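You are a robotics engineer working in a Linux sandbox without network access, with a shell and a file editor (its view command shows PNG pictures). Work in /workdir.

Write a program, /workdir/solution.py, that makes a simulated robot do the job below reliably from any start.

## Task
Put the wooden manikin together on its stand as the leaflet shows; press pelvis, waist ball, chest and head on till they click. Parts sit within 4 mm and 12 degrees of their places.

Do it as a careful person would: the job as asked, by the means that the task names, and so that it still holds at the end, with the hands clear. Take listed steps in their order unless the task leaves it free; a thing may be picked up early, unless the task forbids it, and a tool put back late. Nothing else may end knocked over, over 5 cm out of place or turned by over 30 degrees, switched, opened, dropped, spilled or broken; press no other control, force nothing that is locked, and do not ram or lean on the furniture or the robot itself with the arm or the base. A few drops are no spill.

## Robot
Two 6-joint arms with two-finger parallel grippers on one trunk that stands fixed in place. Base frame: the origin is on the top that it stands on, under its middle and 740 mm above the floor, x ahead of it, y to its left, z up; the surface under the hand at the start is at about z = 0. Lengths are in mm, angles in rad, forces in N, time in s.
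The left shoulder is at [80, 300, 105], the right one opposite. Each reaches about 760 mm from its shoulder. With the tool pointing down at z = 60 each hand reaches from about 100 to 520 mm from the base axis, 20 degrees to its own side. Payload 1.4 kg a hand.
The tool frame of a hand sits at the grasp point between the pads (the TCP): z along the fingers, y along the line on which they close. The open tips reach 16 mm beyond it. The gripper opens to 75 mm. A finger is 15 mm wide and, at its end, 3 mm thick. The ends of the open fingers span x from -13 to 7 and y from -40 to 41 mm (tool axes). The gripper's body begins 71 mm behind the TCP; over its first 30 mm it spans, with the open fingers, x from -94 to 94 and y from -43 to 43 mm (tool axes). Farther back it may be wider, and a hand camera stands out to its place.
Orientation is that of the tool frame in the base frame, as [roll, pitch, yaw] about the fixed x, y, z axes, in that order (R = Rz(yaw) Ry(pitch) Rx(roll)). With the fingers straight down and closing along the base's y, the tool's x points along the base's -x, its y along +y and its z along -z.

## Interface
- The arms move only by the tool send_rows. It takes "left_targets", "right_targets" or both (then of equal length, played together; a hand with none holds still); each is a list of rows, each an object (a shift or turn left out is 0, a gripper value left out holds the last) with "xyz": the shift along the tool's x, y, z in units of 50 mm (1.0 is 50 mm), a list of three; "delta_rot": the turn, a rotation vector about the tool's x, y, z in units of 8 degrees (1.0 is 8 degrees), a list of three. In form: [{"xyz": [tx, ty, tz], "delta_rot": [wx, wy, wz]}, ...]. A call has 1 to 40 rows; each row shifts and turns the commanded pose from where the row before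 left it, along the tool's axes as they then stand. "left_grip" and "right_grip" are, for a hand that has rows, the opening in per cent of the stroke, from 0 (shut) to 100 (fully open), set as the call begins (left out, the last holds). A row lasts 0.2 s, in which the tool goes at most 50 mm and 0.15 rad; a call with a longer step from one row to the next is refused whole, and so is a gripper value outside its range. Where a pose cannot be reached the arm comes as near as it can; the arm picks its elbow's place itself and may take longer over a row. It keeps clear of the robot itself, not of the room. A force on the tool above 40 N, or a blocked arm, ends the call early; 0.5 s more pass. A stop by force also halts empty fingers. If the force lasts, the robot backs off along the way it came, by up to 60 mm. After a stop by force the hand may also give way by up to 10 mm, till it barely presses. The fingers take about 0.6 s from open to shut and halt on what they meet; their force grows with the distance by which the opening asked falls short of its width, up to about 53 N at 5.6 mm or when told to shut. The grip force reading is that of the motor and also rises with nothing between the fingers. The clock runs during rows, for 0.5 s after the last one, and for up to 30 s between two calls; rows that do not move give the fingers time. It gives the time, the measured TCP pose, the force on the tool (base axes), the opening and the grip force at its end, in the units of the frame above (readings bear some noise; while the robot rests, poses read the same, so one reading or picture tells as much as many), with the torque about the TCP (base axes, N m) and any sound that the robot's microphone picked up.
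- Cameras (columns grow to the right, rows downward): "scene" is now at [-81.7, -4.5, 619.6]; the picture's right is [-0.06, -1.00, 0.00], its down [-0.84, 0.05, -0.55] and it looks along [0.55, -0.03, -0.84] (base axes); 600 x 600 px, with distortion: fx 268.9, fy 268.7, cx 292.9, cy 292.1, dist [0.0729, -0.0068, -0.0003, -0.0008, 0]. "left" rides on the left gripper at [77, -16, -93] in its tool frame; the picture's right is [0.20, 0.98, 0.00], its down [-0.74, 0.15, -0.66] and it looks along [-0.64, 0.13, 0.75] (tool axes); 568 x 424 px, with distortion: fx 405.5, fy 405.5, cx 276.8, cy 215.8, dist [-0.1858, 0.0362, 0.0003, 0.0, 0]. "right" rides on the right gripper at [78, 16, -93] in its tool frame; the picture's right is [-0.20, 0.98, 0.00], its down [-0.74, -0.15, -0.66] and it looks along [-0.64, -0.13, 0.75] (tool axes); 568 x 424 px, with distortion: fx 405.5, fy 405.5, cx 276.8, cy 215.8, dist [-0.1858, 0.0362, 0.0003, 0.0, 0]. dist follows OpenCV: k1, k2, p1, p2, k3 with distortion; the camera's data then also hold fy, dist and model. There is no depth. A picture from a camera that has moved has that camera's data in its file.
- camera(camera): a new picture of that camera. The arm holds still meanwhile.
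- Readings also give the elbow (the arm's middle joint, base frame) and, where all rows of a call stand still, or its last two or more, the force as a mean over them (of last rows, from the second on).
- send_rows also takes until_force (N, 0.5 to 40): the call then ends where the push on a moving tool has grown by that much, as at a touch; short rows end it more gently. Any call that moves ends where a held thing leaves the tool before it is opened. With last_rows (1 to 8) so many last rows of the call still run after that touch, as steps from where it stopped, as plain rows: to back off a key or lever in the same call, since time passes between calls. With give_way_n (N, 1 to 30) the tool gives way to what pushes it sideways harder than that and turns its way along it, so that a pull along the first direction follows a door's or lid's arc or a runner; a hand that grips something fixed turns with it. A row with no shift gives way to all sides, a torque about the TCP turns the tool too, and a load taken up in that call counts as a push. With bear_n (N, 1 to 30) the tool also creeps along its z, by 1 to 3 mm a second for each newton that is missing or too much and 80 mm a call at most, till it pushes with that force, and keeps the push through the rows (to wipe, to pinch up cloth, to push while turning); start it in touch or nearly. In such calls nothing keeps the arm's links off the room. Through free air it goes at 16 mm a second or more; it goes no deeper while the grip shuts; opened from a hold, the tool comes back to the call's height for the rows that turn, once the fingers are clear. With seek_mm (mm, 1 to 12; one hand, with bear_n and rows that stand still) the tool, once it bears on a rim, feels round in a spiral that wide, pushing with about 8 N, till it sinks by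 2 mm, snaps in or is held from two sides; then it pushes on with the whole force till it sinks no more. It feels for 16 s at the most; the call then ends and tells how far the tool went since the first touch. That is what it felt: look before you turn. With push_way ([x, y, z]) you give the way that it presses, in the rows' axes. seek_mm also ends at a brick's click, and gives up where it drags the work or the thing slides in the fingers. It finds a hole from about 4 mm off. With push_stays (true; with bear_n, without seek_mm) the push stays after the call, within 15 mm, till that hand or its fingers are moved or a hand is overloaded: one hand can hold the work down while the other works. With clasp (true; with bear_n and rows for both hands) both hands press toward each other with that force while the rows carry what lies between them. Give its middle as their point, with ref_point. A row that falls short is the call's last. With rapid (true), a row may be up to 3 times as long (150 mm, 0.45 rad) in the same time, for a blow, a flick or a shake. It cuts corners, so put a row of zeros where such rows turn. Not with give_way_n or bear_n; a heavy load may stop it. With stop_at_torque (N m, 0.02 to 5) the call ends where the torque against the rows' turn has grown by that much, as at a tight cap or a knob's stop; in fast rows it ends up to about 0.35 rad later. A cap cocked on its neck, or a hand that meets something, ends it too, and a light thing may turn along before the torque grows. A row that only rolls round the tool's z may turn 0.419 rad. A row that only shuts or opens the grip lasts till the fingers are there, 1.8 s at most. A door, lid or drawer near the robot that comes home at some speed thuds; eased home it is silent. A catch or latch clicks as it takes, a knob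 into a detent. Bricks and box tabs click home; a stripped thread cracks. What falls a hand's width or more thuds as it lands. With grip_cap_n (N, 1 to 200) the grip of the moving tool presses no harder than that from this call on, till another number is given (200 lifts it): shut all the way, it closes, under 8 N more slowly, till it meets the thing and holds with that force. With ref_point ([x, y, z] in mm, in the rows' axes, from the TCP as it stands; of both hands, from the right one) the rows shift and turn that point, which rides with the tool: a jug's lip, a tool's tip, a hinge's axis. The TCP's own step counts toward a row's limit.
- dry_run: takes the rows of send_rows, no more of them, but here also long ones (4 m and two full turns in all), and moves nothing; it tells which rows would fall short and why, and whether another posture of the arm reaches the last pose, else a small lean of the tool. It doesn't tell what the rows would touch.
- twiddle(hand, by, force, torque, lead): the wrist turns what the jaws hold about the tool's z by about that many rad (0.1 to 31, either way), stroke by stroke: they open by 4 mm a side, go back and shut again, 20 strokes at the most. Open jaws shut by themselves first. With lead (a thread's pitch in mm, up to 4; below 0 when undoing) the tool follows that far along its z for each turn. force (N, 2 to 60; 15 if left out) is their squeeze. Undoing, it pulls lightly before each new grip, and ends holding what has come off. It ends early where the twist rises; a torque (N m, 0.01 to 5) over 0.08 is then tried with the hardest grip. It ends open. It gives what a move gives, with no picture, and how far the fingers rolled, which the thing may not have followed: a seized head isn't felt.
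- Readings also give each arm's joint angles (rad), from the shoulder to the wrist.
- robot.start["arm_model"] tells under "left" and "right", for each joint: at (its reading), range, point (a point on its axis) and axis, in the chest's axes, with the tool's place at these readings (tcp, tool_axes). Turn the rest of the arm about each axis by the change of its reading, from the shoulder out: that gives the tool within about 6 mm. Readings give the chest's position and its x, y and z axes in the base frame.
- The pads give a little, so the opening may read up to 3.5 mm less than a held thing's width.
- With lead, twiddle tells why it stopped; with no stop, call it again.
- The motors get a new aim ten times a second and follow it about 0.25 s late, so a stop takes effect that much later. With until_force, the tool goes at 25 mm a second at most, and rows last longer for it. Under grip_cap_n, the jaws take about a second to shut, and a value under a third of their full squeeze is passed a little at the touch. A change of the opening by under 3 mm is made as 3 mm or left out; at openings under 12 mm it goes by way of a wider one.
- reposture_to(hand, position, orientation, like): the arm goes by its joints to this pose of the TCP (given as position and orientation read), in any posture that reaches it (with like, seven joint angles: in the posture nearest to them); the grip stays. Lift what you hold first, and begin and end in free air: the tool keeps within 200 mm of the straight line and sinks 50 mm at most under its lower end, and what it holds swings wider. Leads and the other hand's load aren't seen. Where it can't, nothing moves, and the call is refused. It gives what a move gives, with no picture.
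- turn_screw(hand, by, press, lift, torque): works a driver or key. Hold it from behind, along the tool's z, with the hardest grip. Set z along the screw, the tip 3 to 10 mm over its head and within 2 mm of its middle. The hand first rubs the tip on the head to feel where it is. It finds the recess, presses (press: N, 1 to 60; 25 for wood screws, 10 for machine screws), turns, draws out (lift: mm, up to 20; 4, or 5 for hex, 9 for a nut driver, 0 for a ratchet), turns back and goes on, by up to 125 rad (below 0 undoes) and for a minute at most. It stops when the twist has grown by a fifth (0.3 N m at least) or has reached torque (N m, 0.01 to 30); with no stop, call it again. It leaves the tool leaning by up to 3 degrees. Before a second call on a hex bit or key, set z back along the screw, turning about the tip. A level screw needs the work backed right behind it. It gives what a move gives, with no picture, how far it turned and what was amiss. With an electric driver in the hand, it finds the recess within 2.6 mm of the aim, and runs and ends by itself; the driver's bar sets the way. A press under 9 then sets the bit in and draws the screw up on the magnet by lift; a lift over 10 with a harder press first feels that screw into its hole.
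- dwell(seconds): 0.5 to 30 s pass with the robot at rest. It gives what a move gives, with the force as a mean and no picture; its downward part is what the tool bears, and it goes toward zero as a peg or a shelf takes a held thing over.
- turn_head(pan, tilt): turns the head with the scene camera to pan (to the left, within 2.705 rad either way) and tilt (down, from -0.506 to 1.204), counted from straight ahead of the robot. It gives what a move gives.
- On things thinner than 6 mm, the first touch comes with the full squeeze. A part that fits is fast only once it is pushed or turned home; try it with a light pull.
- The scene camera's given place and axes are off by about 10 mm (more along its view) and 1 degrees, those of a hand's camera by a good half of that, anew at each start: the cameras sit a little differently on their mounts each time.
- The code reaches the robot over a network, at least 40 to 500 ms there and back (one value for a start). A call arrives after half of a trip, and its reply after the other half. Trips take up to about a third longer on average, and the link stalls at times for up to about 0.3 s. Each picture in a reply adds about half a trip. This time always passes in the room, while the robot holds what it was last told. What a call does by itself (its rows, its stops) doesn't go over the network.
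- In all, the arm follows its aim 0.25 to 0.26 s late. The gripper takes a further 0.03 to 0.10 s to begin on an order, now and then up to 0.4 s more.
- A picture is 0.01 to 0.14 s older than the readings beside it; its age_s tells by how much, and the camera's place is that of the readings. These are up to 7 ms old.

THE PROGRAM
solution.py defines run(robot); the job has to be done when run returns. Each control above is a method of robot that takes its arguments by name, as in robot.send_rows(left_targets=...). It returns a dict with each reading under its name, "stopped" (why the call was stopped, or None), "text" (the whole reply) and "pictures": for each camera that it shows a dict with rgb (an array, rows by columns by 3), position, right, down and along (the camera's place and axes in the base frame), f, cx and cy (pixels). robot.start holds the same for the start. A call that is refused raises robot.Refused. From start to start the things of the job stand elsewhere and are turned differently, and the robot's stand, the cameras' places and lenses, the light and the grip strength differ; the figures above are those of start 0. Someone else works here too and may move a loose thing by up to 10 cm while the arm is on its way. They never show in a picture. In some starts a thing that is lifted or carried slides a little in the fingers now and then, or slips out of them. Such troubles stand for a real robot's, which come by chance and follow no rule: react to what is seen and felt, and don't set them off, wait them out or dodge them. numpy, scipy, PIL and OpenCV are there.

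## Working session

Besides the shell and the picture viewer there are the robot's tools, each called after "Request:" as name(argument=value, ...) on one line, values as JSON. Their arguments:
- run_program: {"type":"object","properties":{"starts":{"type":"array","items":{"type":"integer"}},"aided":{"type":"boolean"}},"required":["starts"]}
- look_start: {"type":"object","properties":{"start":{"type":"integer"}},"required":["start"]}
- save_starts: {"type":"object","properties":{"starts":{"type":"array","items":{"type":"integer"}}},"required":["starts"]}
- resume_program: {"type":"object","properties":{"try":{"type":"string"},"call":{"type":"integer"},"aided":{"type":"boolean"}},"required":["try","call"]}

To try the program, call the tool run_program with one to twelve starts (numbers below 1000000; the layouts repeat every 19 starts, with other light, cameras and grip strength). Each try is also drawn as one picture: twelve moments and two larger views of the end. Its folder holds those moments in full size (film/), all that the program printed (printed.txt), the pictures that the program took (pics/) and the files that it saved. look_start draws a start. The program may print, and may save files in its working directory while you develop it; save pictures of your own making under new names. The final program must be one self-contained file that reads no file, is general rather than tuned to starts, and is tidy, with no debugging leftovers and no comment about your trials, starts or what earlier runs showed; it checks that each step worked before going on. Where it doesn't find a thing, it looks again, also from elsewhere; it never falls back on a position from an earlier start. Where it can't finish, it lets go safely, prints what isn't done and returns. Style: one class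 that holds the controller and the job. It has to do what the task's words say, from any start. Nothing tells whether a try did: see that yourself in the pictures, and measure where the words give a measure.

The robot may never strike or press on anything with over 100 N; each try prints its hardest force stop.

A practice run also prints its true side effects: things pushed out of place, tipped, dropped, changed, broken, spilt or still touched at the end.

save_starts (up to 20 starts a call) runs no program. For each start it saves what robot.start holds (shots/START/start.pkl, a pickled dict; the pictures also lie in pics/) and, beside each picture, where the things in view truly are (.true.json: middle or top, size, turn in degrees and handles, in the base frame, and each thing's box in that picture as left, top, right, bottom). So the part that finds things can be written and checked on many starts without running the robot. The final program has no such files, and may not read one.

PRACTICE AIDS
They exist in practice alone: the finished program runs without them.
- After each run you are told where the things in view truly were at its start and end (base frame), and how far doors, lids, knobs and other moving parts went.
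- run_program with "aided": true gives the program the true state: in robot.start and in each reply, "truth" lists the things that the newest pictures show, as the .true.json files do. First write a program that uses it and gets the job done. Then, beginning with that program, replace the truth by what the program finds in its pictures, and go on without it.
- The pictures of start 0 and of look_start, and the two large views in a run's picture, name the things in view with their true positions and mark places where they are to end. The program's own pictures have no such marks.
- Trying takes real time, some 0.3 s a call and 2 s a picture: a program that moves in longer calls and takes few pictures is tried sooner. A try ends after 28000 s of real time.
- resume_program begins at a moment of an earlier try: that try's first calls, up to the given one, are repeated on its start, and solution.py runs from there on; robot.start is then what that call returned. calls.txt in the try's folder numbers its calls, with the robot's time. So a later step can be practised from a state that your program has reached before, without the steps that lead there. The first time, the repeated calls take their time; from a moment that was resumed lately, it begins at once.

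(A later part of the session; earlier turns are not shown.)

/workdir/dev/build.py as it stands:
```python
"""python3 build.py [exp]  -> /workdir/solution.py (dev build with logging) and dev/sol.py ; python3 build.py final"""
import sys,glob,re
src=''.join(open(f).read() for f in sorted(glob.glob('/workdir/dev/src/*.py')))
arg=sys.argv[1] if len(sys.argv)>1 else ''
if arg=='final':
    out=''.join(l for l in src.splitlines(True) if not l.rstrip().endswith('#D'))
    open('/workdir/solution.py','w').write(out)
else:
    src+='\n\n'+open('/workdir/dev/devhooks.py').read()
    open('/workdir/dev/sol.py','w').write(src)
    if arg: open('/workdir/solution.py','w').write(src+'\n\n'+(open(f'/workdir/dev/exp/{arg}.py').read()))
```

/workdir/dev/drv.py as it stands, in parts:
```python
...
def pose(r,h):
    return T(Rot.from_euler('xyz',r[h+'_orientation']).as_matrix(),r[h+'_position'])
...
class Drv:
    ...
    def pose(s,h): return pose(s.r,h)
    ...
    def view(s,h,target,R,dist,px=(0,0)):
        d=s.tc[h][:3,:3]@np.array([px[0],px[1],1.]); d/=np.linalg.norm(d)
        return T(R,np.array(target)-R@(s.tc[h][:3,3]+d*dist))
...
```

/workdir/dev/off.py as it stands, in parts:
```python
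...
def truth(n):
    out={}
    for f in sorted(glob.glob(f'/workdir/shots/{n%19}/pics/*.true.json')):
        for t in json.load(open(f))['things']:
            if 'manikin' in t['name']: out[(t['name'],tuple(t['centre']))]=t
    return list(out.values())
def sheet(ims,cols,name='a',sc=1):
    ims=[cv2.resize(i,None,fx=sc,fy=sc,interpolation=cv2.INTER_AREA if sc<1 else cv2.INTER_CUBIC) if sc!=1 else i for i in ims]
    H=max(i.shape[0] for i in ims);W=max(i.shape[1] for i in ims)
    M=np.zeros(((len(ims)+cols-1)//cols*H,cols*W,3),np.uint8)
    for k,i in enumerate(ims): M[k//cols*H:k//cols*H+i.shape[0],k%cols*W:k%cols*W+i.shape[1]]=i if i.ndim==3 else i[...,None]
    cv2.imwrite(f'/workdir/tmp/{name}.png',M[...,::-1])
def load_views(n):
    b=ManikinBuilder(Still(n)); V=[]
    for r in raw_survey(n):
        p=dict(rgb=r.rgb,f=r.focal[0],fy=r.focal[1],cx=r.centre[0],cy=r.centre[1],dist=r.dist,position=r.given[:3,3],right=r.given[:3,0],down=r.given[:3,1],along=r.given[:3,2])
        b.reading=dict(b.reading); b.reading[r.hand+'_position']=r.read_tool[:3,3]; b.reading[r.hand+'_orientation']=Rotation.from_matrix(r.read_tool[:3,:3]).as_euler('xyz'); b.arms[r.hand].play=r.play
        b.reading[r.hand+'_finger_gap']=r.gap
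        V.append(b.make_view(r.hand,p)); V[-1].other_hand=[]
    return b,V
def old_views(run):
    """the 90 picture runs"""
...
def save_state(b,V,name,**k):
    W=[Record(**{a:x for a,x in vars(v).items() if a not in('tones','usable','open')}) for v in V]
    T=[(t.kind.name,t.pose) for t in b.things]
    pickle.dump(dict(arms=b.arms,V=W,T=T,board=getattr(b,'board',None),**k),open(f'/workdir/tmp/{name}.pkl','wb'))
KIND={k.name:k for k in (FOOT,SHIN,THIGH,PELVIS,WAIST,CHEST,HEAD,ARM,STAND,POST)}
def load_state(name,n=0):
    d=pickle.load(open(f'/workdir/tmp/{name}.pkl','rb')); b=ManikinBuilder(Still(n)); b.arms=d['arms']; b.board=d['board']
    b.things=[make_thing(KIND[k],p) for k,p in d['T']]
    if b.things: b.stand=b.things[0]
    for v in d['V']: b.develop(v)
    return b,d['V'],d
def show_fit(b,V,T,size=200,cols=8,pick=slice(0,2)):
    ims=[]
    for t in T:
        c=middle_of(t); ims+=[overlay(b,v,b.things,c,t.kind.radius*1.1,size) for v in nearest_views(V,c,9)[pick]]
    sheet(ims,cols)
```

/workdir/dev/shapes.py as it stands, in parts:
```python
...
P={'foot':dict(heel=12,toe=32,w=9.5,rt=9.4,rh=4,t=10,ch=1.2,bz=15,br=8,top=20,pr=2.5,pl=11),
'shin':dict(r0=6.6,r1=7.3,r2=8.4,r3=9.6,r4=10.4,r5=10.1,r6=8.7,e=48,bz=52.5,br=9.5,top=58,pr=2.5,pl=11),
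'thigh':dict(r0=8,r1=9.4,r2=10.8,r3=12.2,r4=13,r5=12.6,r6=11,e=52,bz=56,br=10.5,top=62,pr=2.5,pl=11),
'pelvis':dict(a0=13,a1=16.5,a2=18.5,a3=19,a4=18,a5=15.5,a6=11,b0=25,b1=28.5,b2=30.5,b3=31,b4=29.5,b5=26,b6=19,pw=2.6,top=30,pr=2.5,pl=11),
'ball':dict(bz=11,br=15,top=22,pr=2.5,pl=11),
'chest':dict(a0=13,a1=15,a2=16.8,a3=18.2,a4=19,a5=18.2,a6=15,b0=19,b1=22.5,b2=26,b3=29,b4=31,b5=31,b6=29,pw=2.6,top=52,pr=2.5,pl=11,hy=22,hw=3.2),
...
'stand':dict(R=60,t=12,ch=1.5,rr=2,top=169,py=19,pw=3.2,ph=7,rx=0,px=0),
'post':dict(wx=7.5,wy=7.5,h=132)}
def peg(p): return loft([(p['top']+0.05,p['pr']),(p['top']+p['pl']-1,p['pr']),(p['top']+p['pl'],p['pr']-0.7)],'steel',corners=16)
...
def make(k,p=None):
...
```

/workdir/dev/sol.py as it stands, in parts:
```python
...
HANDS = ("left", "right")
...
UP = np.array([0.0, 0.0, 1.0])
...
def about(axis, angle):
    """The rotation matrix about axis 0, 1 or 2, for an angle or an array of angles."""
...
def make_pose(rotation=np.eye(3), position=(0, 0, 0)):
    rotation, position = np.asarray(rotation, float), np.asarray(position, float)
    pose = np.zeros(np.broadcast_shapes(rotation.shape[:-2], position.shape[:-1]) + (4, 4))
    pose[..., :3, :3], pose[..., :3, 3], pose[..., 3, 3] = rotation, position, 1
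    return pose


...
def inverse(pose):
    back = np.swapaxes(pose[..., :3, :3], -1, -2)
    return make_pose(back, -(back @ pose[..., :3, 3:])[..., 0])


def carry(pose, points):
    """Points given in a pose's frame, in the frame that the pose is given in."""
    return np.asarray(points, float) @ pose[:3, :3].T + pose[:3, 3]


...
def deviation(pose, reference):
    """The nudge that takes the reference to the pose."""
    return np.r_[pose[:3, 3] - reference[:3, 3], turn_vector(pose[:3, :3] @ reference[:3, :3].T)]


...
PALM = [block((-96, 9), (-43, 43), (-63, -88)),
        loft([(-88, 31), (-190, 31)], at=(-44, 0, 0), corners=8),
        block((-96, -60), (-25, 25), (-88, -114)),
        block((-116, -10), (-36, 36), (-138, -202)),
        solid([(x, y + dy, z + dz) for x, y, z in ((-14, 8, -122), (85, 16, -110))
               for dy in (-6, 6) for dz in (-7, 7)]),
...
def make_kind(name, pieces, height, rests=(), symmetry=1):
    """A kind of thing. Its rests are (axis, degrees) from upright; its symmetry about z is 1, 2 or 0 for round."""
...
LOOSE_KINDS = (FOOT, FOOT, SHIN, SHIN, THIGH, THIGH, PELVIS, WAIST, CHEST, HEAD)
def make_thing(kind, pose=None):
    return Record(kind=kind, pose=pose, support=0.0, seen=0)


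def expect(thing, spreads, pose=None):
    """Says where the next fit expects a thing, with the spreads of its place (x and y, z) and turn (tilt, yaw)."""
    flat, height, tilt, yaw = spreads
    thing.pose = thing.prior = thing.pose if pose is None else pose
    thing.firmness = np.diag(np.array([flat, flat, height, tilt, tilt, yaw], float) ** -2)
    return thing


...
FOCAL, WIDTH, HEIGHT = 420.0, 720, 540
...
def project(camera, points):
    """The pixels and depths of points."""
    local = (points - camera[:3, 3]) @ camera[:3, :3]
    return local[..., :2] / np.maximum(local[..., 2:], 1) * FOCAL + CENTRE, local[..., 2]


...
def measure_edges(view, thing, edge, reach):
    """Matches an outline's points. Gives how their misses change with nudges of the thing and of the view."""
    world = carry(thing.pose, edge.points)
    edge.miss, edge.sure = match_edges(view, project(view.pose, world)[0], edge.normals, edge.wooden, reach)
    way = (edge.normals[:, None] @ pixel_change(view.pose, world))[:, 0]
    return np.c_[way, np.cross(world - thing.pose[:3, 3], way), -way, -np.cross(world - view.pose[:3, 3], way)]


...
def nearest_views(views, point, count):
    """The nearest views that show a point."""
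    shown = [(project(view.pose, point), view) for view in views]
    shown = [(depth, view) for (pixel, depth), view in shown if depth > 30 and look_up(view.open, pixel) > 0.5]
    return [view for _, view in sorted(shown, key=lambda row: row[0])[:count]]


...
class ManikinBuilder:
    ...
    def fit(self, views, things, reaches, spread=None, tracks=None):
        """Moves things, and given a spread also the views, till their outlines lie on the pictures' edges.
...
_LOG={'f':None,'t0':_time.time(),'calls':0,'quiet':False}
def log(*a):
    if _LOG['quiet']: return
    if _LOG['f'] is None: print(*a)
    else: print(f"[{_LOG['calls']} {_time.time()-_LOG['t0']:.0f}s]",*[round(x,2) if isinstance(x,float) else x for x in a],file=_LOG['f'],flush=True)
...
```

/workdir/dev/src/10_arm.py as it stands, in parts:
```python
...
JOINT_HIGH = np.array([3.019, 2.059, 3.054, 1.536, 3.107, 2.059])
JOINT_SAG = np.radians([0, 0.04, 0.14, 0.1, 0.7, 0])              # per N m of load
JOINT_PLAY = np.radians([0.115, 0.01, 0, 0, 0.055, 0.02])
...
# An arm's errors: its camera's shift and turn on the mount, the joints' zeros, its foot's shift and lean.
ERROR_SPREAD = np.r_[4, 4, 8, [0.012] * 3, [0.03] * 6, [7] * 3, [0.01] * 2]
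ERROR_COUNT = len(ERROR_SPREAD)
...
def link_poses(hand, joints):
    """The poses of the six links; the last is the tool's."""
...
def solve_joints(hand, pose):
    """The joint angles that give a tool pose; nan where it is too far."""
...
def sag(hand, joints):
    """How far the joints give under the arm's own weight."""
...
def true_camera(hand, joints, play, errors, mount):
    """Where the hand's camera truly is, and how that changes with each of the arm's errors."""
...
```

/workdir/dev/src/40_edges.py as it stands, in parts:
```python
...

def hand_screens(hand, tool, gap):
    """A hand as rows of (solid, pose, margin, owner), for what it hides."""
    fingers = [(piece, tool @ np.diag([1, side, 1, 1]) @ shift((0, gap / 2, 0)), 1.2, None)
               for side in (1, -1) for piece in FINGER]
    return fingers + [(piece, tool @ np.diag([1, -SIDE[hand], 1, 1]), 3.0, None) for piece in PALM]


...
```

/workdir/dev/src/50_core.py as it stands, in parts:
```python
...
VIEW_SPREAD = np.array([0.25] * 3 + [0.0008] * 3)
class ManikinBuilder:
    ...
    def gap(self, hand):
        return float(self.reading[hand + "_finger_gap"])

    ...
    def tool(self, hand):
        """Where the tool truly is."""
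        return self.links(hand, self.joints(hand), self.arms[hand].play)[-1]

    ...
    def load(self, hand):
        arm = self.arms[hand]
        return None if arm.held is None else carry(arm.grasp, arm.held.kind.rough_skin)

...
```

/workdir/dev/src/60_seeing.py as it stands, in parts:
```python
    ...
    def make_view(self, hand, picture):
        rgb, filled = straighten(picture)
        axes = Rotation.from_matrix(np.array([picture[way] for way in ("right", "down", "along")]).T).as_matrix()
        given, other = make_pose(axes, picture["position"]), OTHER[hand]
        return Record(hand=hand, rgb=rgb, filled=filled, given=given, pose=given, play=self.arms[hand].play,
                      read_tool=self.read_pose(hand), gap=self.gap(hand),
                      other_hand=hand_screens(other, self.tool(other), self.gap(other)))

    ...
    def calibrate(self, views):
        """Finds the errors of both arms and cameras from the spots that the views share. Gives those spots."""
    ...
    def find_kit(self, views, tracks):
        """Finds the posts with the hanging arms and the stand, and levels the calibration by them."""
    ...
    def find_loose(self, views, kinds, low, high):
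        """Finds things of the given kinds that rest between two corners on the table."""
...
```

```bash
cd /workdir/dev; python3 - <<'E'
s=open('src/40_edges.py').read()
s=s.replace('''def hand_screens(hand, tool, gap):
    """A hand as rows of (solid, pose, margin, owner), for what it hides."""''','''def hand_screens(hand, tool, gap, palm=PALM[:1]):
    """A hand as rows of (solid, pose, margin, owner), for what it hides."""''').replace("3.0, None) for piece in PALM]","3.0, None) for piece in palm]")
open('src/40_edges.py','w').write(s)
s=open('src/60_seeing.py').read()
s=s.replace("self.tool(other), self.gap(other)))","self.tool(other), self.gap(other), PALM))")
open('src/60_seeing.py','w').write(s)
E
sed -i "s/'post':dict(wx=7.5,wy=7.5,h=132)/'post':dict(wx=7.5,wy=7.5,h=128)/" shapes.py
cat > t5.py <<'E'
from off import *
for n in map(int,sys.argv[1:]):
    b,V=load_views(n) if n not in(0,6) else old_views(f'005_start{n}')
    if n in(0,6): V=V[::2]
    t=time.time(); tr=b.calibrate(V); t1=time.time(); b.find_kit(V,tr); t2=time.time()
    F=b.find_loose(V,LOOSE_KINDS,(40,-540),(620,440)); print(n,t1-t,t2-t1,time.time()-t2,len(F))
    save_state(b,V,f'kit{n}',tracks=tr)
show_fit(b,V,b.things)
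E
python3 build.py; rm -f ../tmp/a.png; python3 t5.py 3 | sed 's/np.float64//g; s/array//g'
```

```text
calib 3187 ((0.2490237918020549), (0.6966663509773632))
kit [('stand', ([328.79, -42.02,   8.31]), (0.58)), ('post', ([420.85, 192.69,   3.01]), (0.38)), ('post', ([ 417.21, -268.2 ,    4.12]), (0.4)), ('arm', ([425.04, 187.  , 133.81]), (0.54)), ('arm', ([ 421.98, -261.98,  134.85]), (0.43))]
kit ((0.24921658306060251), (0.8981727423614688)) [('stand', ([329.67, -41.43,   9.03]), (0.6)), ('post', ([421.01, 192.12,   8.98]), (0.39)), ('post', ([ 418.1 , -266.57,    8.99]), (0.42)), ('arm', ([423.11, 185.77, 137.59]), (0.5)), ('arm', ([ 422.43, -260.85,  135.89]), (0.41))]
[-2.19  4.14 -2.17 -0.11 -0.32 -0.3   0.52  0.24 -0.5   0.03  0.56  0.91 -2.32 -0.43 -3.55  0.18 -0.95]
[-0.85  2.04 -2.85 -0.14 -0.09  0.36 -0.7   0.21 -0.4   2.09 -0.73  1.7   2.27  0.28 -5.73  0.14 -0.96]
  blob [ 430. -282.] 4.051153182983398 [('waist ball', (0.1), 91), ('waist ball', (0.09), 69), ('shin', (0.1), 52)]
  blob [343.  99.] 3.1769471168518066 [('thigh', (0.5), 260), ('shin', (0.35), 243), ('foot', (0.22), 222)]
  blob [ 163. -117.] 3.0919179916381836 [('waist ball', (0.86), 178), ('waist ball', (0.83), 189), ('waist ball', (0.75), 208)]
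  blob [ 397. -183.] 3.0849416255950928 [('shin', (0.42), 226), ('foot', (0.2), 212), ('foot', (0.23), 180)]
  blob [130. -48.] 2.5122694969177246 [('shin', (0.58), 250), ('foot', (0.29), 256), ('foot', (0.24), 261)]
  blob [433. 213.] 2.3500874042510986 [('thigh', (0.14), 90), ('head', (0.08), 86), ('head', (0.05), 106)]
  blob [ 535. -204.] 2.210456132888794 [('thigh', (0.17), 192), ('chest', (0.12), 352), ('foot', (0.13), 193)]
  blob [151. 138.] 1.3183600902557373 [('foot', (0.43), 209), ('head', (0.32), 236), ('foot', (0.39), 227)]
  blob [ 289. -270.] 1.2845544815063477 [('head', (0.62), 220), ('head', (0.59), 214), ('head', (0.36), 214)]
  blob [196. -57.] 1.213667631149292 [('foot', (0.17), 313), ('foot', (0.2), 304), ('foot', (0.18), 238)]
  blob [ 550. -219.] 0.9824633002281189 [('thigh', (0.17), 209), ('foot', (0.16), 168), ('foot', (0.15), 165)]
  blob [ 526. -186.] 0.9088773727416992 [('chest', (0.12), 251), ('chest', (0.13), 229), ('chest', (0.13), 352)]
  blob [223. -33.] 0.8705489635467529 [('foot', (0.17), 321), ('foot', (0.17), 247), ('foot', (0.18), 248)]
  blob [ 163. -111.] 0.8433492183685303 [('foot', (0.36), 67), ('thigh', (0.38), 160), ('foot', (0.23), 98)]
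  blob [421.  75.] 0.8181459903717041 [('foot', (0.45), 249), ('foot', (0.39), 225), ('foot', (0.32), 231)]
  blob [436.  -6.] 0.7884253859519958 [('pelvis', (0.28), 392), ('chest', (0.25), 393), ('pelvis', (0.26), 381)]
  blob [457. -66.] 0.7658497095108032 [('pelvis', (0.12), 296), ('pelvis', (0.11), 266), ('pelvis', (0.13), 290)]
  blob [ 544. -123.] 0.5949252247810364 [('pelvis', (0.14), 277), ('pelvis', (0.13), 267), ('pelvis', (0.11), 263)]
  blob [ 415. -255.] 0.4123324751853943 [('chest', (0.07), 200), ('pelvis', (0.08), 213), ('pelvis', (0.07), 211)]
  blob [ 526. -222.] 0.34945032000541687 [('chest', (0.14), 294), ('chest', (0.12), 352), ('chest', (0.12), 240)]
  blob [ 409. -279.] 0.3316207230091095 [('chest', (0.08), 208), ('pelvis', (0.07), 144), ('pelvis', (0.11), 184)]
  blob [ 553. -195.] 0.32340937852859497 [('chest', (0.13), 370), ('pelvis', (0.12), 259), ('pelvis', (0.12), 267)]
3 4.641416072845459 1.5603840351104736 12.793774604797363 8
```

View /workdir/tmp/a.png

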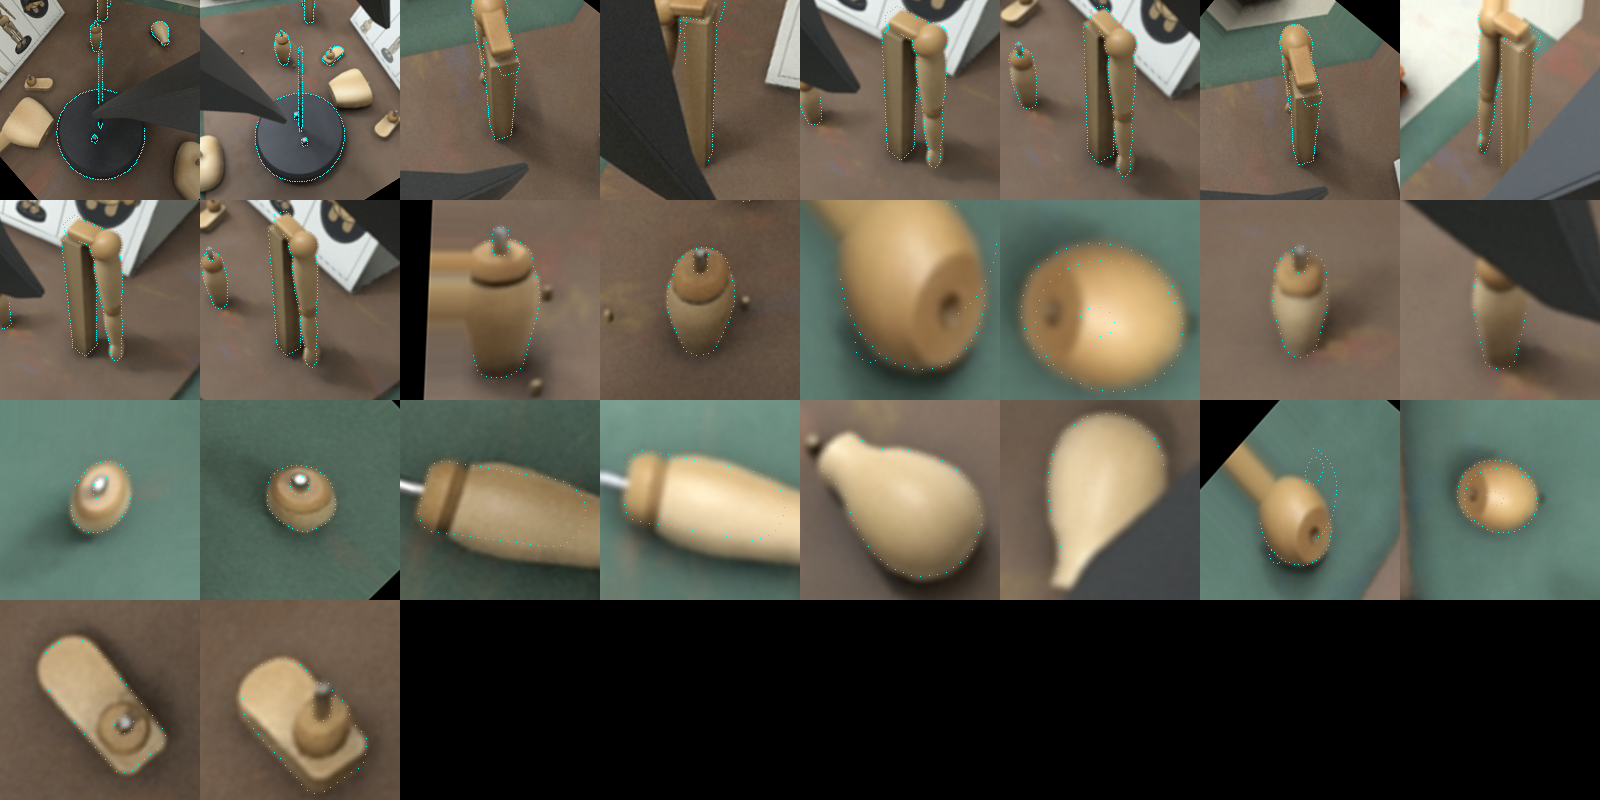

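```bash
cd /workdir/dev; cat > t3.py <<'E'
from off import *
def from_truth(b,V,n):
    T=truth(n); A=sorted([t['centre'] for t in T if t['name']=='manikin arm'],key=lambda c:-c[1]); sx,sy=np.mean(A,0)[:2]-[90,5]
    src=np.array([[sx,sy],[sx+90,sy+234],[sx+90,sy-224]]); dst=np.array([t.pose[:2,3] for t in b.things[:3]])
    a=src-src.mean(0);d=dst-dst.mean(0); yaw=np.arctan2((a[:,0]*d[:,1]-a[:,1]*d[:,0]).sum(),(a*d).sum())
    G=make_pose(about(2,yaw),np.r_[dst.mean(0)-about(2,yaw)[:2,:2]@src.mean(0),0])
    for t in T:
        k=t['name'][8:]
        if k not in KIND or k in('arm','stand'): continue
        K=KIND[k]; yaw=np.radians(t['yaw']+90); c=np.array(t['centre']); tilt=np.radians(t['tilt'])
        if t['tilt']<5: Rs=[about(2,yaw+a) for a in([0,np.pi] if k=='foot' else [0])]
        elif k in('foot','pelvis'): Rs=[about(2,a)@about(ax,s*tilt) for a in np.arange(12)*np.pi/6 for s in(1,-1) for ax in(0,1)]
        else: Rs=[about(2,a)@about(1,tilt) for a in np.arange(12)*np.pi/6]
        g=[make_thing(K,G@make_pose(R,c-R@K.middle+UP*dz)) for R in Rs for dz in(-4,0,3)]
        vs=nearest_views(V,carry(G,c),8)
        for x in g: b.fit(vs,[expect(x,(5,3,.05,.2))],[8,8,5,3])
        g=sorted(g,key=lambda x:-x.support)[:3]
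        for x in g: b.fit(vs,[expect(x,(5,3,.1,.2))],[5,3,2,1.5])
        best=max(g,key=lambda x:x.support); b.things.append(best); best.truth=t
        print(k,t['yaw'],t['tilt'],'z',best.pose[2,3].round(1),'x',best.pose[:3,0],round(best.support,2))
for n in map(int,sys.argv[1:]):
    b,V=load_views(n) if n not in(0,6) else old_views(f'005_start{n}')
    sol._LOG['quiet']=True
    tr=b.calibrate(V); keep=[v.pose for v in V],{h:b.arms[h].errors for h in HANDS}
    b.find_kit(V,tr)
    for v,p in zip(V,keep[0]): v.pose=p
    for h in HANDS: b.arms[h].errors=keep[1][h]
    for t in b.things: expect(t,(10,10,.03,.05))
    b.fit(V,b.things,[12,8,5,3,2]); from_truth(b,V,n)
    for t in b.things: expect(t,(10,10,.1,.1))
    b.fit(V,b.things,[3,2,1.5,1.5],VIEW_SPREAD,tr)
    save_state(b,V,f'tr{n}',tracks=tr)
E
export OMP_NUM_THREADS=1 OPENBLAS_NUM_THREADS=1; (python3 t3.py 0 3 7 8 > ../tmp/o1.txt 2>&1 &  python3 t3.py 6 10 15 16 > ../tmp/o2.txt 2>&1; wait); head -20 ../tmp/o1.txt; cat ../tmp/o1.txt ../tmp/o2.txt | awk '{printf "%s ", $NF}'
```

```text
foot 157.0 0 z 7.6 x [-0.38 -0.92 -0.08] 0.44
shin -43.0 0 z 4.4 x [ 0.71  0.7  -0.01] 0.47
thigh -99.0 0 z 6.7 x [ 0.99 -0.16 -0.02] 0.62
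foot -140.0 0 z 3.9 x [ 0.57 -0.82  0.02] 0.45
shin -165.0 0 z 7.1 x [ 0.11 -0.99 -0.  ] 0.5
thigh 63.0 0 z 7.9 x [-0.85  0.53  0.01] 0.55
pelvis -13.0 0 z 0.2 x [0.28 0.96 0.07] 0.44
waist ball -152.0 0 z 6.8 x [ 0.41 -0.91 -0.  ] 0.68
chest 173.0 85 z 19.2 x [-0.03  0.09 -1.  ] 0.53
head -118.0 97 z 20.5 x [ 0.14 -0.11 -0.98] 0.56
foot 119.0 0 z 4.0 x [-0.88 -0.48 -0.04] 0.46
shin -10.0 0 z 4.1 x [ 0.22  0.98 -0.01] 0.42
thigh 88.0 85 z 9.7 x [-0.08 -0.   -1.  ] 0.68
foot -67.0 0 z 3.8 x [ 0.92  0.38 -0.09] 0.41
shin -122.0 0 z -0.2 x [ 0.9  -0.44 -0.02] 0.59
thigh -153.0 0 z 5.0 x [ 0.43 -0.9  -0.  ] 0.5
pelvis -89.0 0 z 5.8 x [ 1.    0.01 -0.02] 0.56
waist ball -134.0 125 z 22.3 x [ 0.59  0.33 -0.73] 0.89
chest 88.0 85 z 21.2 x [ 0.07 -0.02 -1.  ] 0.53
head 174.0 77 z 16.9 x [ 0.09 -0.12 -0.99] 0.61
0.44 0.47 0.62 0.45 0.5 0.55 0.44 0.68 0.53 0.56 0.46 0.42 0.68 0.41 0.59 0.5 0.56 0.89 0.53 0.61 0.43 0.49 0.65 0.37 0.49 0.66 0.58 0.6 0.62 0.46 0.55 0.58 0.53 0.57 0.52 0.55 0.56 0.59 0.63 0.57 0.47 0.47 0.57 0.41 0.62 0.72 0.52 0.62 0.43 0.51 0.53 0.42 0.59 0.45 0.63 0.56 0.66 0.69 0.61 0.68 0.48 0.49 0.69 0.56 0.68 0.56 0.67 0.63 0.55 0.64 0.48 0.56 0.52 0.52 0.5 0.5 0.59 0.67 0.54 0.61 
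```

```bash
cd /workdir/dev; cat > fitshape.py <<'E'
from off import *
import re,copy
NAME={'waist ball':'ball'}
SIZE={'foot':31,'shin':69,'thigh':73,'pelvis':41,'ball':33,'chest':63,'head':48}
states=[load_state(f'tr{n}',n) for n in (3,7,8,10,15,16)]
for n in(0,6):
    b,V,d=load_state(f'tr{n}',n); keep=list(range(0,len(V),2)); tr=d['tracks']
    m=tr.view%2==0; cnt=np.bincount(tr.spot[m],minlength=tr.spot.max()+1); m&=cnt[tr.spot]>=3
    d['tracks']=Record(view=tr.view[m]//2,spot=np.unique(tr.spot[m],return_inverse=True)[1],pixels=tr.pixels[m]); V=V[::2]; d['V']=V
    states.append((b,V,d))
P0=copy.deepcopy(P)
for it in range(int(sys.argv[1])):
    H={k:np.zeros((len(P[k])+1,)*2) for k in P}; G={k:np.zeros(len(P[k])+1) for k in P}; sup={k:[] for k in P}
    var={k:[make(k,dict(P[k],**{a:P[k][a]+(0.002 if a=='lean' else 0.05)})) for a in P[k]] for k in P}
    for b,V,d in states:
        for t in b.things: expect(t,(10,10,.1,.1))
        b.fit(V,b.things,[3,2,1.5],VIEW_SPREAD,d['tracks'])
        for j,t in enumerate(b.things):
            k=NAME.get(t.kind.name,t.kind.name); rows=[];res=[];ws=[]; sup[k].append(t.support)
            for (i,jj),e in b.last_edges.items():
                if jj!=j: continue
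                ch=measure_edges(V[i],t,e,2.5); n=ch[:,:3]@t.pose[:3,:3]; J=np.zeros((len(n),len(P[k])+1)); J[:,-1]=e.wooden
                for q in np.unique(e.piece):
                    m=e.piece==q; h0=(n[m]@t.kind.pieces[q].points.T).max(1)
                    for a,(nm,pcs) in enumerate(zip(P[k],var[k])): J[m,a]=((n[m]@pcs[q].points.T).max(1)-h0)/(0.002 if nm=='lean' else 0.05)
                rows.append(np.c_[ch[:,:6],J]);res.append(e.miss);ws.append(e.sure/(1+(e.miss/1.8)**2)**2)
            if not rows: continue
            A=np.concatenate(rows);r=np.concatenate(res);w=np.concatenate(ws)
            h=A.T*w@A;g=A.T@(w*r); Hi=np.linalg.inv(h[:6,:6]+np.diag([.01]*3+[100]*3))
            H[k]+=h[6:,6:]-h[6:,:6]@Hi@h[:6,6:]; G[k]+=g[6:]-h[6:,:6]@Hi@g[:6]
    for k in P:
        names=list(P[k]); x=np.array(list(P[k].values()),float); x0=np.array(list(P0[k].values()),float)
        pw=np.array([1/.03**2 if a=='lean' else 4. for a in names]+[1e5]); h=H[k]+np.diag(pw); g=G[k]-pw*np.r_[x-x0,0]
        if k in SIZE:
            c=np.array([a in('top','pl') for a in names]+[0],float); h+=np.outer(c,c)*1000; g+=1000*c*(SIZE[k]-c[:-1]@x)
        dx=np.linalg.solve(h,g); P[k].update({a:round(float(v),3 if a=='lean' else 2) for a,v in zip(names,x+1.3*dx[:-1])})
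        nm={'ball':'waist ball'}.get(k,k); old=KIND[nm]; new=make_kind(nm,make(k),old.height,symmetry=old.symmetry); new.rests=old.rests; vars(old).update(vars(new))
    print({k:round(float(np.mean(sup[k])),2) for k in P},flush=True)
s=open('shapes.py').read(); i=s.index('P={'); j=s.index('def peg')
txt='P={'+',\n'.join(f"'{k}':dict("+','.join(f'{a}={v}' for a,v in P[k].items())+')' for k in P)+'}\n'
open('shapes.py','w').write(s[:i]+txt+s[j:]); print(txt)
for (b,V,d),n in zip(states,(3,7,8,10,15,16,0,6)):
    save_state(b,V,f'sh{n}',tracks=d['tracks'])
    up=[t for t in b.things if t.pose[2,2]>.995 and t.kind.name not in('arm','post','stand') and abs(t.pose[1,3]-b.things[0].pose[1,3])<300]
    X=np.array([t.pose[:3,3] for t in up]); X[:,2]-=9*(X[:,0]>b.things[0].pose[0,3]-125); c=np.linalg.lstsq(np.c_[X[:,:2],np.ones(len(X))],X[:,2],rcond=None)[0]
    print(n,'plane',np.degrees(c[:2]),'axes',np.degrees(np.median([t.pose[:2,2] for t in up+b.things[:3]],0)),'res',X[:,2]-X[:,:2]@c[:2]-c[2],'kit',np.array([t.pose[2,3]-t.pose[:2,3]@c[:2]-c[2] for t in b.things[:5]]))
E
time python3 fitshape.py 8
```

```text
{'foot': 0.49, 'shin': 0.53, 'thigh': 0.59, 'pelvis': 0.59, 'ball': 0.67, 'chest': 0.58, 'head': 0.58, 'arm': 0.47, 'stand': 0.6, 'post': 0.44}
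{'foot': 0.51, 'shin': 0.59, 'thigh': 0.62, 'pelvis': 0.62, 'ball': 0.68, 'chest': 0.63, 'head': 0.59, 'arm': 0.52, 'stand': 0.66, 'post': 0.45}
{'foot': 0.51, 'shin': 0.59, 'thigh': 0.62, 'pelvis': 0.63, 'ball': 0.68, 'chest': 0.64, 'head': 0.6, 'arm': 0.54, 'stand': 0.67, 'post': 0.45}
{'foot': 0.52, 'shin': 0.59, 'thigh': 0.62, 'pelvis': 0.63, 'ball': 0.68, 'chest': 0.64, 'head': 0.6, 'arm': 0.54, 'stand': 0.67, 'post': 0.45}
{'foot': 0.52, 'shin': 0.59, 'thigh': 0.62, 'pelvis': 0.63, 'ball': 0.68, 'chest': 0.64, 'head': 0.6, 'arm': 0.55, 'stand': 0.67, 'post': 0.46}
{'foot': 0.52, 'shin': 0.59, 'thigh': 0.62, 'pelvis': 0.63, 'ball': 0.68, 'chest': 0.64, 'head': 0.6, 'arm': 0.55, 'stand': 0.67, 'post': 0.46}
{'foot': 0.52, 'shin': 0.59, 'thigh': 0.62, 'pelvis': 0.63, 'ball': 0.68, 'chest': 0.64, 'head': 0.6, 'arm': 0.55, 'stand': 0.67, 'post': 0.46}
{'foot': 0.52, 'shin': 0.59, 'thigh': 0.62, 'pelvis': 0.63, 'ball': 0.68, 'chest': 0.64, 'head': 0.59, 'arm': 0.55, 'stand': 0.68, 'post': 0.46}
P={'foot':dict(heel=11.78,toe=33.39,w=9.3,rt=8.28,rh=5.19,t=10.07,ch=0.74,bz=15.46,br=7.77,top=20.1,pr=2.17,pl=10.9),
'shin':dict(r0=6.41,r1=7.3,r2=8.42,r3=9.45,r4=10.48,r5=10.04,r6=8.69,e=47.67,bz=52.55,br=8.7,top=58.14,pr=2.24,pl=10.87),
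'thigh':dict(r0=7.73,r1=9.55,r2=10.72,r3=11.93,r4=13.09,r5=12.96,r6=10.98,e=52.04,bz=55.38,br=10.41,top=62.1,pr=2.29,pl=10.89),
'pelvis':dict(a0=13.83,a1=17.55,a2=19.12,a3=18.96,a4=17.61,a5=14.82,a6=11.79,b0=25.27,b1=28.54,b2=30.72,b3=30.69,b4=28.55,b5=24.37,b6=19.42,pw=2.75,top=31.07,pr=2.28,pl=9.94),
'ball':dict(bz=11.36,br=15.03,top=22.13,pr=2.28,pl=10.87),
'chest':dict(a0=12.0,a1=14.94,a2=16.65,a3=18.4,a4=19.15,a5=19.15,a6=17.66,b0=19.1,b1=23.39,b2=26.18,b3=29.06,b4=30.32,b5=31.26,b6=28.84,pw=2.78,top=51.86,pr=1.25,pl=11.13,hy=22.04,hw=3.11),
'head':dict(n=7.59,nz=9.53,r0=7.88,r1=11.48,r2=13.79,r3=15.39,r4=15.85,r5=14.51,r6=11.29,r7=5.67,top=48.01),
'arm':dict(bx=5.22,b0=3.42,bh=7.94,sy=25.42,sz=-0.3,sr=9.31,u0=7.37,u1=8.27,u2=7.26,u3=5.6,ez=-57.12,er=6.1,f0=5.93,f1=6.78,f2=5.22,f3=4.35,fz=-99.9,hx=7.45,hy=4.25,end=-122.1,lean=0.034),
'stand':dict(R=59.81,t=17.79,ch=3.89,rr=1.84,top=168.58,py=19.01,pw=3.02,ph=7.7,rx=-0.08,px=-0.06),
'post':dict(wx=7.77,wy=7.79,h=130.82)}

3 plane [-0.9  -0.06] axes [1.04 0.14] res [ 0.21 -0.03  0.23  1.02 -0.1  -1.35] kit [  9.04   8.24   9.1  141.42 141.39]
7 plane [-0.93  0.31] axes [ 0.81 -0.01] res [ 0.19  0.58  0.36 -0.41 -0.63 -0.09] kit [  9.77   8.15  12.04 141.2  143.61]
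8 plane [-0.53  0.38] axes [ 0.67 -0.28] res [-0.11  0.73 -0.27  0.02  0.25 -0.71  0.1 ] kit [  9.56   8.27  10.37 141.07 142.48]
10 plane [-0.93  0.09] axes [0.86 0.21] res [ 0.71 -0.24  0.43 -0.39 -0.12 -0.87  0.49] kit [  9.42   8.15   9.71 141.42 142.58]
15 plane [-1.04  0.4 ] axes [0.63 0.02] res [-0.54  0.17  0.01  0.34 -0.06 -0.46  0.54] kit [ 10.7    9.34  13.59 142.32 145.86]
16 plane [-0.71  0.17] axes [ 0.73 -0.03] res [ 0.19  0.21 -0.35 -0.13 -0.03  0.11] kit [  8.9    8.41   9.06 140.99 141.44]
0 plane [-0.89 -0.04] axes [1.04 0.12] res [ 0.26 -0.1   0.28 -0.41  0.36  0.49 -1.22  0.34] kit [  9.23   8.44   9.3  141.1  141.75]
6 plane [-0.89  0.17] axes [ 1.37 -0.05] res [-0.26  0.25 -0.27  0.5  -0.48  0.25] kit [  8.57   7.02   8.12 139.79 140.83]
real	1m20.726s
user	1m46.036s
sys	0m2.420s
```

```bash
cd /workdir/dev; cat > t6.py <<'E'
from off import *
# camera information from tracks+edges with levelled things, then shared kinematic parameters
D=[]
for n in (3,7,8,10,15,16,0,6):
    b,V,d=load_state(f'sh{n}',n); sx,sy=b.things[0].pose[:2,3]
    for t in b.things:
        expect(t,(10,10,.1,.1))
        if t.pose[2,2]>.995 and t.kind.name!='arm' and abs(t.pose[1,3]-sy)<295 and abs(t.pose[0,3]-sx+125)>12:
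            t.prior=make_pose(about(2,np.arctan2(*t.pose[1::-1,0])),np.r_[t.pose[:2,3],9*(t.pose[0,3]>sx-125)]); t.firmness=np.diag(np.array([20,20,.2,.002,.002,.1])**-2.)
    sp=VIEW_SPREAD*6
    b.fit(V,b.things,[4,3,2,2,1.5,1.5],sp,d['tracks'])
    cov=b.fit(V,b.things,[1.5],np.array([30]*3+[.1]*3),d['tracks']); k=6*len(b.things)
    D.append((n,b.arms,[Record(hand=v.hand,given=v.given,play=v.play,pose=v.pose) for v in V],cov[k:,k:]))
pickle.dump(D,open('/workdir/tmp/camdata.pkl','wb'))
E
python3 build.py; python3 t6.py; cat > t7.py <<'E'
from off import *
from scipy.linalg import block_diag
D=pickle.load(open('/workdir/tmp/camdata.pkl','rb'))
def extra(v,arm,names):
    q=solve_joints(v.hand,v.given@inverse(arm.mount)); pose,J=true_camera(v.hand,q,v.play,arm.errors,arm.mount)
    s0=sol.JOINT_SAG; sol.JOINT_SAG=np.ones(6); tq=sag(v.hand,q); sol.JOINT_SAG=s0
    L=link_poses(v.hand,q); cols=[]
    for nm in names:
        j=int(nm[-1])-1
        if nm[:-1]=='sag': cols.append(J[:,6+j]*tq[j]/57.3)
        if nm[:-1]=='play': cols.append(-J[:,6+j]*v.play[j]/57.3)
        if nm[:-1]=='gain': cols.append(J[:,6+j]*q[j]/100)
        if nm[:-1]=='len': cols.append(np.r_[L[j][:3,2],0,0,0])
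        if nm[:-1]=='lenx': cols.append(np.r_[L[j][:3,0],0,0,0])
        if nm[:-1]=='lean': cols.append(J[:,16]/57.3)
    return pose,J,np.array(cols).T.reshape(6,-1)
def test(names,lean=1e-5):
    H=0;g=0;chi=0;N=0;keep=[]
    for n,arms,V,cov in D:
        E=[extra(v,arms[v.hand],names) for v in V]
        B=np.concatenate([np.kron([v.hand==h for h in HANDS],e[1]) for v,e in zip(V,E)]); X=np.concatenate([e[2] for e in E])
        off=np.concatenate([deviation(v.pose,e[0]) for v,e in zip(V,E)])+B@np.concatenate([arms[h].errors for h in HANDS])
        sp=ERROR_SPREAD.copy(); sp[15:]=lean
        W=np.linalg.inv(cov+np.diag(np.tile(VIEW_SPREAD*.7,len(V))**2)+B*np.tile(sp,2)**2@B.T)
        H=H+X.T@W@X; g=g+X.T@W@off; chi+=off@W@off; N+=len(off); keep.append((B,W,off,X,sp))
    x=np.linalg.solve(H,g) if names else np.zeros(0)
    print(names,lean,'chi',round(chi-g@x),N,x.round(3).tolist(),np.sqrt(np.diag(np.linalg.inv(H))).round(3).tolist() if names else '')
    e=np.array([(np.tile(sp,2)**2*(B.T@W@(off-X@x))).reshape(2,-1) for B,W,off,X,sp in keep]).reshape(-1,17)*np.r_[1,1,1,[57.3]*9,1,1,1,57.3,57.3]
    return e
test([]); e=test([],.01); print(e.mean(0),e.std(0),sep='\n'); test(['lean1']); e=test(['sag2','sag3','sag4','sag5']);print(e.mean(0),e.std(0),sep='\n'); test(['sag2','sag3','sag4','sag5','lean1']);test(['sag2','sag3','sag4','sag5'],.005)
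test(['sag2','sag3','sag4','sag5','sag6','play1','play2','play3','play4','play5','play6'])
test(['sag2','sag3','sag4','sag5','gain1','gain2','gain3','gain4','gain5','gain6'])
test(['sag2','sag3','sag4','sag5','len2','len3','len4','lenx1'])
E
python3 t7.py
```

```text
[] 1e-05 chi 5611 1440 [] 
[] 0.01 chi 2557 1440 [] 
[-0.96  0.02 -0.9  -0.16  0.04  0.06  0.07  0.25 -0.67 -0.15  0.29  0.43 -0.4   0.27 -1.17 -0.03 -0.81]
[2.83 3.95 6.41 0.36 0.32 0.26 0.65 0.22 0.36 2.08 1.31 1.54 2.74 1.11 1.85 0.13 0.27]
['lean1'] 1e-05 chi 3254 1440 [-0.873] [0.018]
['sag2', 'sag3', 'sag4', 'sag5'] 1e-05 chi 5488 1440 [0.006, -0.062, 0.159, -0.043] [0.001, 0.009, 0.016, 0.022]
[-1.   -0.06 -0.76 -0.17  0.04  0.06  0.1   0.11 -0.31 -0.26  0.37  0.4  -0.3   0.3   2.15 -0.   -0.  ]
[2.84 3.98 6.42 0.37 0.32 0.25 0.63 0.14 0.35 2.08 1.28 1.54 3.24 1.37 1.78 0.   0.  ]
['sag2', 'sag3', 'sag4', 'sag5', 'lean1'] 1e-05 chi 3134 1440 [0.004, -0.059, 0.163, 0.059, -0.878] [0.001, 0.009, 0.016, 0.022, 0.018]
['sag2', 'sag3', 'sag4', 'sag5'] 0.005 chi 2564 1440 [0.005, -0.064, 0.15, -0.021] [0.001, 0.009, 0.016, 0.025]
['sag2', 'sag3', 'sag4', 'sag5', 'sag6', 'play1', 'play2', 'play3', 'play4', 'play5', 'play6'] 1e-05 chi 5318 1440 [0.006, -0.057, 0.112, -0.018, 0.599, -0.009, 0.013, 0.015, 0.012, -0.025, 0.001] [0.001, 0.01, 0.017, 0.024, 0.105, 0.002, 0.003, 0.003, 0.003, 0.003, 0.003]
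['sag2', 'sag3', 'sag4', 'sag5', 'gain1', 'gain2', 'gain3', 'gain4', 'gain5', 'gain6'] 1e-05 chi 5213 1440 [0.028, -0.038, 0.058, -0.172, 0.06, -0.555, -0.338, -0.175, -0.058, -0.025] [0.017, 0.022, 0.02, 0.039, 0.013, 0.232, 0.025, 0.03, 0.031, 0.005]
['sag2', 'sag3', 'sag4', 'sag5', 'len2', 'len3', 'len4', 'lenx1'] 1e-05 chi 5235 1440 [0.015, -0.06, 0.223, -0.135, -0.749, -0.285, 0.89, 0.486] [0.001, 0.013, 0.019, 0.023, 0.067, 0.149, 0.132, 0.192]
```

```bash
cd /workdir/dev; sed -i 's/np.radians(\[0, 0.04, 0.14, 0.1, 0.7, 0\])  /np.radians([0, 0.04, 0.08, 0.24, 0.7, 0]) /; s/\[7\] \* 3, \[0.01\] \* 2\]/[7] * 3, 0.005, 0.015]/' src/10_arm.py; python3 build.py; cat > t8.py <<'E'
from off import *
X=[];Y=[]; rng=np.random.default_rng(0)
for n in (3,7,8,10,15,16,0,6):
    b,V,d=load_state(f'sh{n}',n); sx,sy=b.things[0].pose[:2,3]
    for v in V[::1 if len(V)<30 else 2]:
        m=np.zeros((HEIGHT,WIDTH),np.uint8); bad=m.copy()
        for t in b.things:
            for p in t.kind.pieces:
                uv,z=project(v.pose,carry(t.pose,p.points))
                if z.min()<20 or p.stuff=='black': continue
                cv2.fillConvexPoly(m if p.stuff=='wood' else bad,cv2.convexHull((uv*8).round().astype(np.int32)),1,shift=3)
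        leaf=np.array([[sx+170,sy-215,5],[sx+170,sy+215,5],[sx+375,sy+215,280],[sx+375,sy-215,280]]); uv,z=project(v.pose,leaf); lf=m*0
        if z.min()>5: cv2.fillConvexPoly(lf,cv2.convexHull(uv.round().astype(np.int32)),1)
        k=np.ones((3,3)); ok=(v.open>.5)&(cv2.dilate(bad,k)==0)
        l=np.log(cv2.GaussianBlur(v.rgb.astype(np.float32)/b.arms[v.hand].white,(0,0),1.0)+4); F=np.dstack([l[...,0]-l[...,1],l[...,1]-l[...,2],l[...,1]])
        pos=ok&(cv2.erode(m,k)>0); far=cv2.dilate(m,np.ones((5,5)))==0; near=cv2.dilate(m,np.ones((41,41)))>0
        neg=ok&far&((lf==0)|(F[...,1]<.15))&(rng.random(m.shape)<np.where(near,.3,.03)); pos&=rng.random(m.shape)<.5
        X+=[F[pos],F[neg]];Y+=[np.ones(pos.sum()),np.zeros(neg.sum())]
X=np.concatenate(X);Y=np.concatenate(Y); np.savez('/workdir/tmp/wood.npz',X=X,Y=Y); print(len(Y),Y.mean())
ims=[]
E=np.log(np.array([20,50,70,95,125,160,200,230,280])+4)
for lo,hi in zip(E[:-1],E[1:]):
    s=(X[:,2]>lo)&(X[:,2]<=hi); H=[np.log1p(np.histogram2d(X[s&(Y==y),1],X[s&(Y==y),0],bins=200,range=[[-.1,.7],[-.2,.6]])[0][::-1]) for y in(1,0)]
    im=cv2.resize((np.dstack([H[0],H[1],H[1]])*40).clip(0,255).astype(np.uint8),None,fx=1.6,fy=1.6)
    for x in np.arange(-.1,.6,.1): cv2.line(im,(int((x+.2)*400),0),(int((x+.2)*400),320),(255,255,255) if abs(x)<.01 else (70,70,70),1); cv2.line(im,(0,int((.6-x)*400)),(320,int((.6-x)*400)),(255,255,255) if abs(x+.1)<.01 else (70,70,70),1)
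    cv2.putText(im,f'{np.exp(lo)-4:.0f}',(3,14),0,.5,(255,255,0)); ims.append(im)
sheet(ims,4)
E
rm -f ../tmp/a.png; python3 t8.py
```

```text
3228345 0.2747571898294637
```

View /workdir/tmp/a.png

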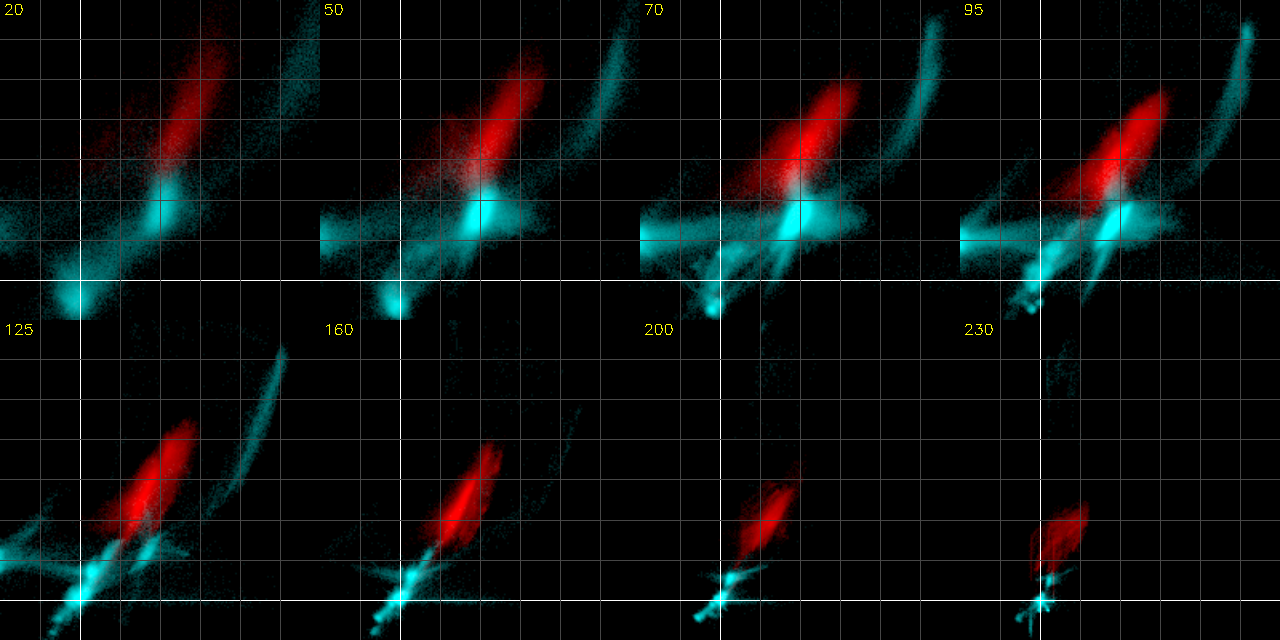

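```bash
cd /workdir/dev; cat > t9.py <<'E'
import numpy as np
from scipy.optimize import minimize
d=np.load('/workdir/tmp/wood.npz'); rng=np.random.default_rng(0); i=rng.choice(len(d['Y']),200000); X=d['X'][i].astype(float);Y=d['Y'][i]
X+=rng.normal(size=X.shape)*[.01,.012,.12]; X[:,2]-=4.7; X=np.c_[X,np.ones(len(X))]
def f(w):
    W=w.reshape(-1,4)*[10,10,1,1]; s=1/(1+np.exp(-np.clip(X@W.T,-30,30))); p=s.prod(1); q=.003+.994*p
    L=-(Y*np.log(q)+(1-Y)*np.log(1-q)).mean(); g=((q-Y)/(q*(1-q))*.994*p)[:,None]*(1-s)
    return L+1e-5*(w@w),((g.T@X)*[10,10,1,1]).ravel()/len(Y)+2e-5*w
w=np.array([[0,3,3,-6],[-3,3,0,0],[3,0,2,-1],[-4,0,0,14],[2,-1,0,3]],float)
r=minimize(f,w.ravel(),jac=True,method='L-BFGS-B',options=dict(maxiter=300)); W=r.x.reshape(-1,4)*[10,10,1,1]
print(r.fun,W.round(1).tolist()); p=(1/(1+np.exp(-X@W.T))).prod(1); print((p[Y==1]<.5).mean(),(p[Y==0]>.5).mean())
E
python3 t9.py
```

```text
0.036419158008985895 [[-3.1, 62.6, 6.0, -10.2], [-70.1, 93.7, 4.6, -6.1], [39.8, 18.2, 1.4, -2.4], [-55.3, 26.4, -0.8, 9.6], [15.7, 24.3, 0.5, 0.5]]
0.01309191692649928 0.005979732289865456
```

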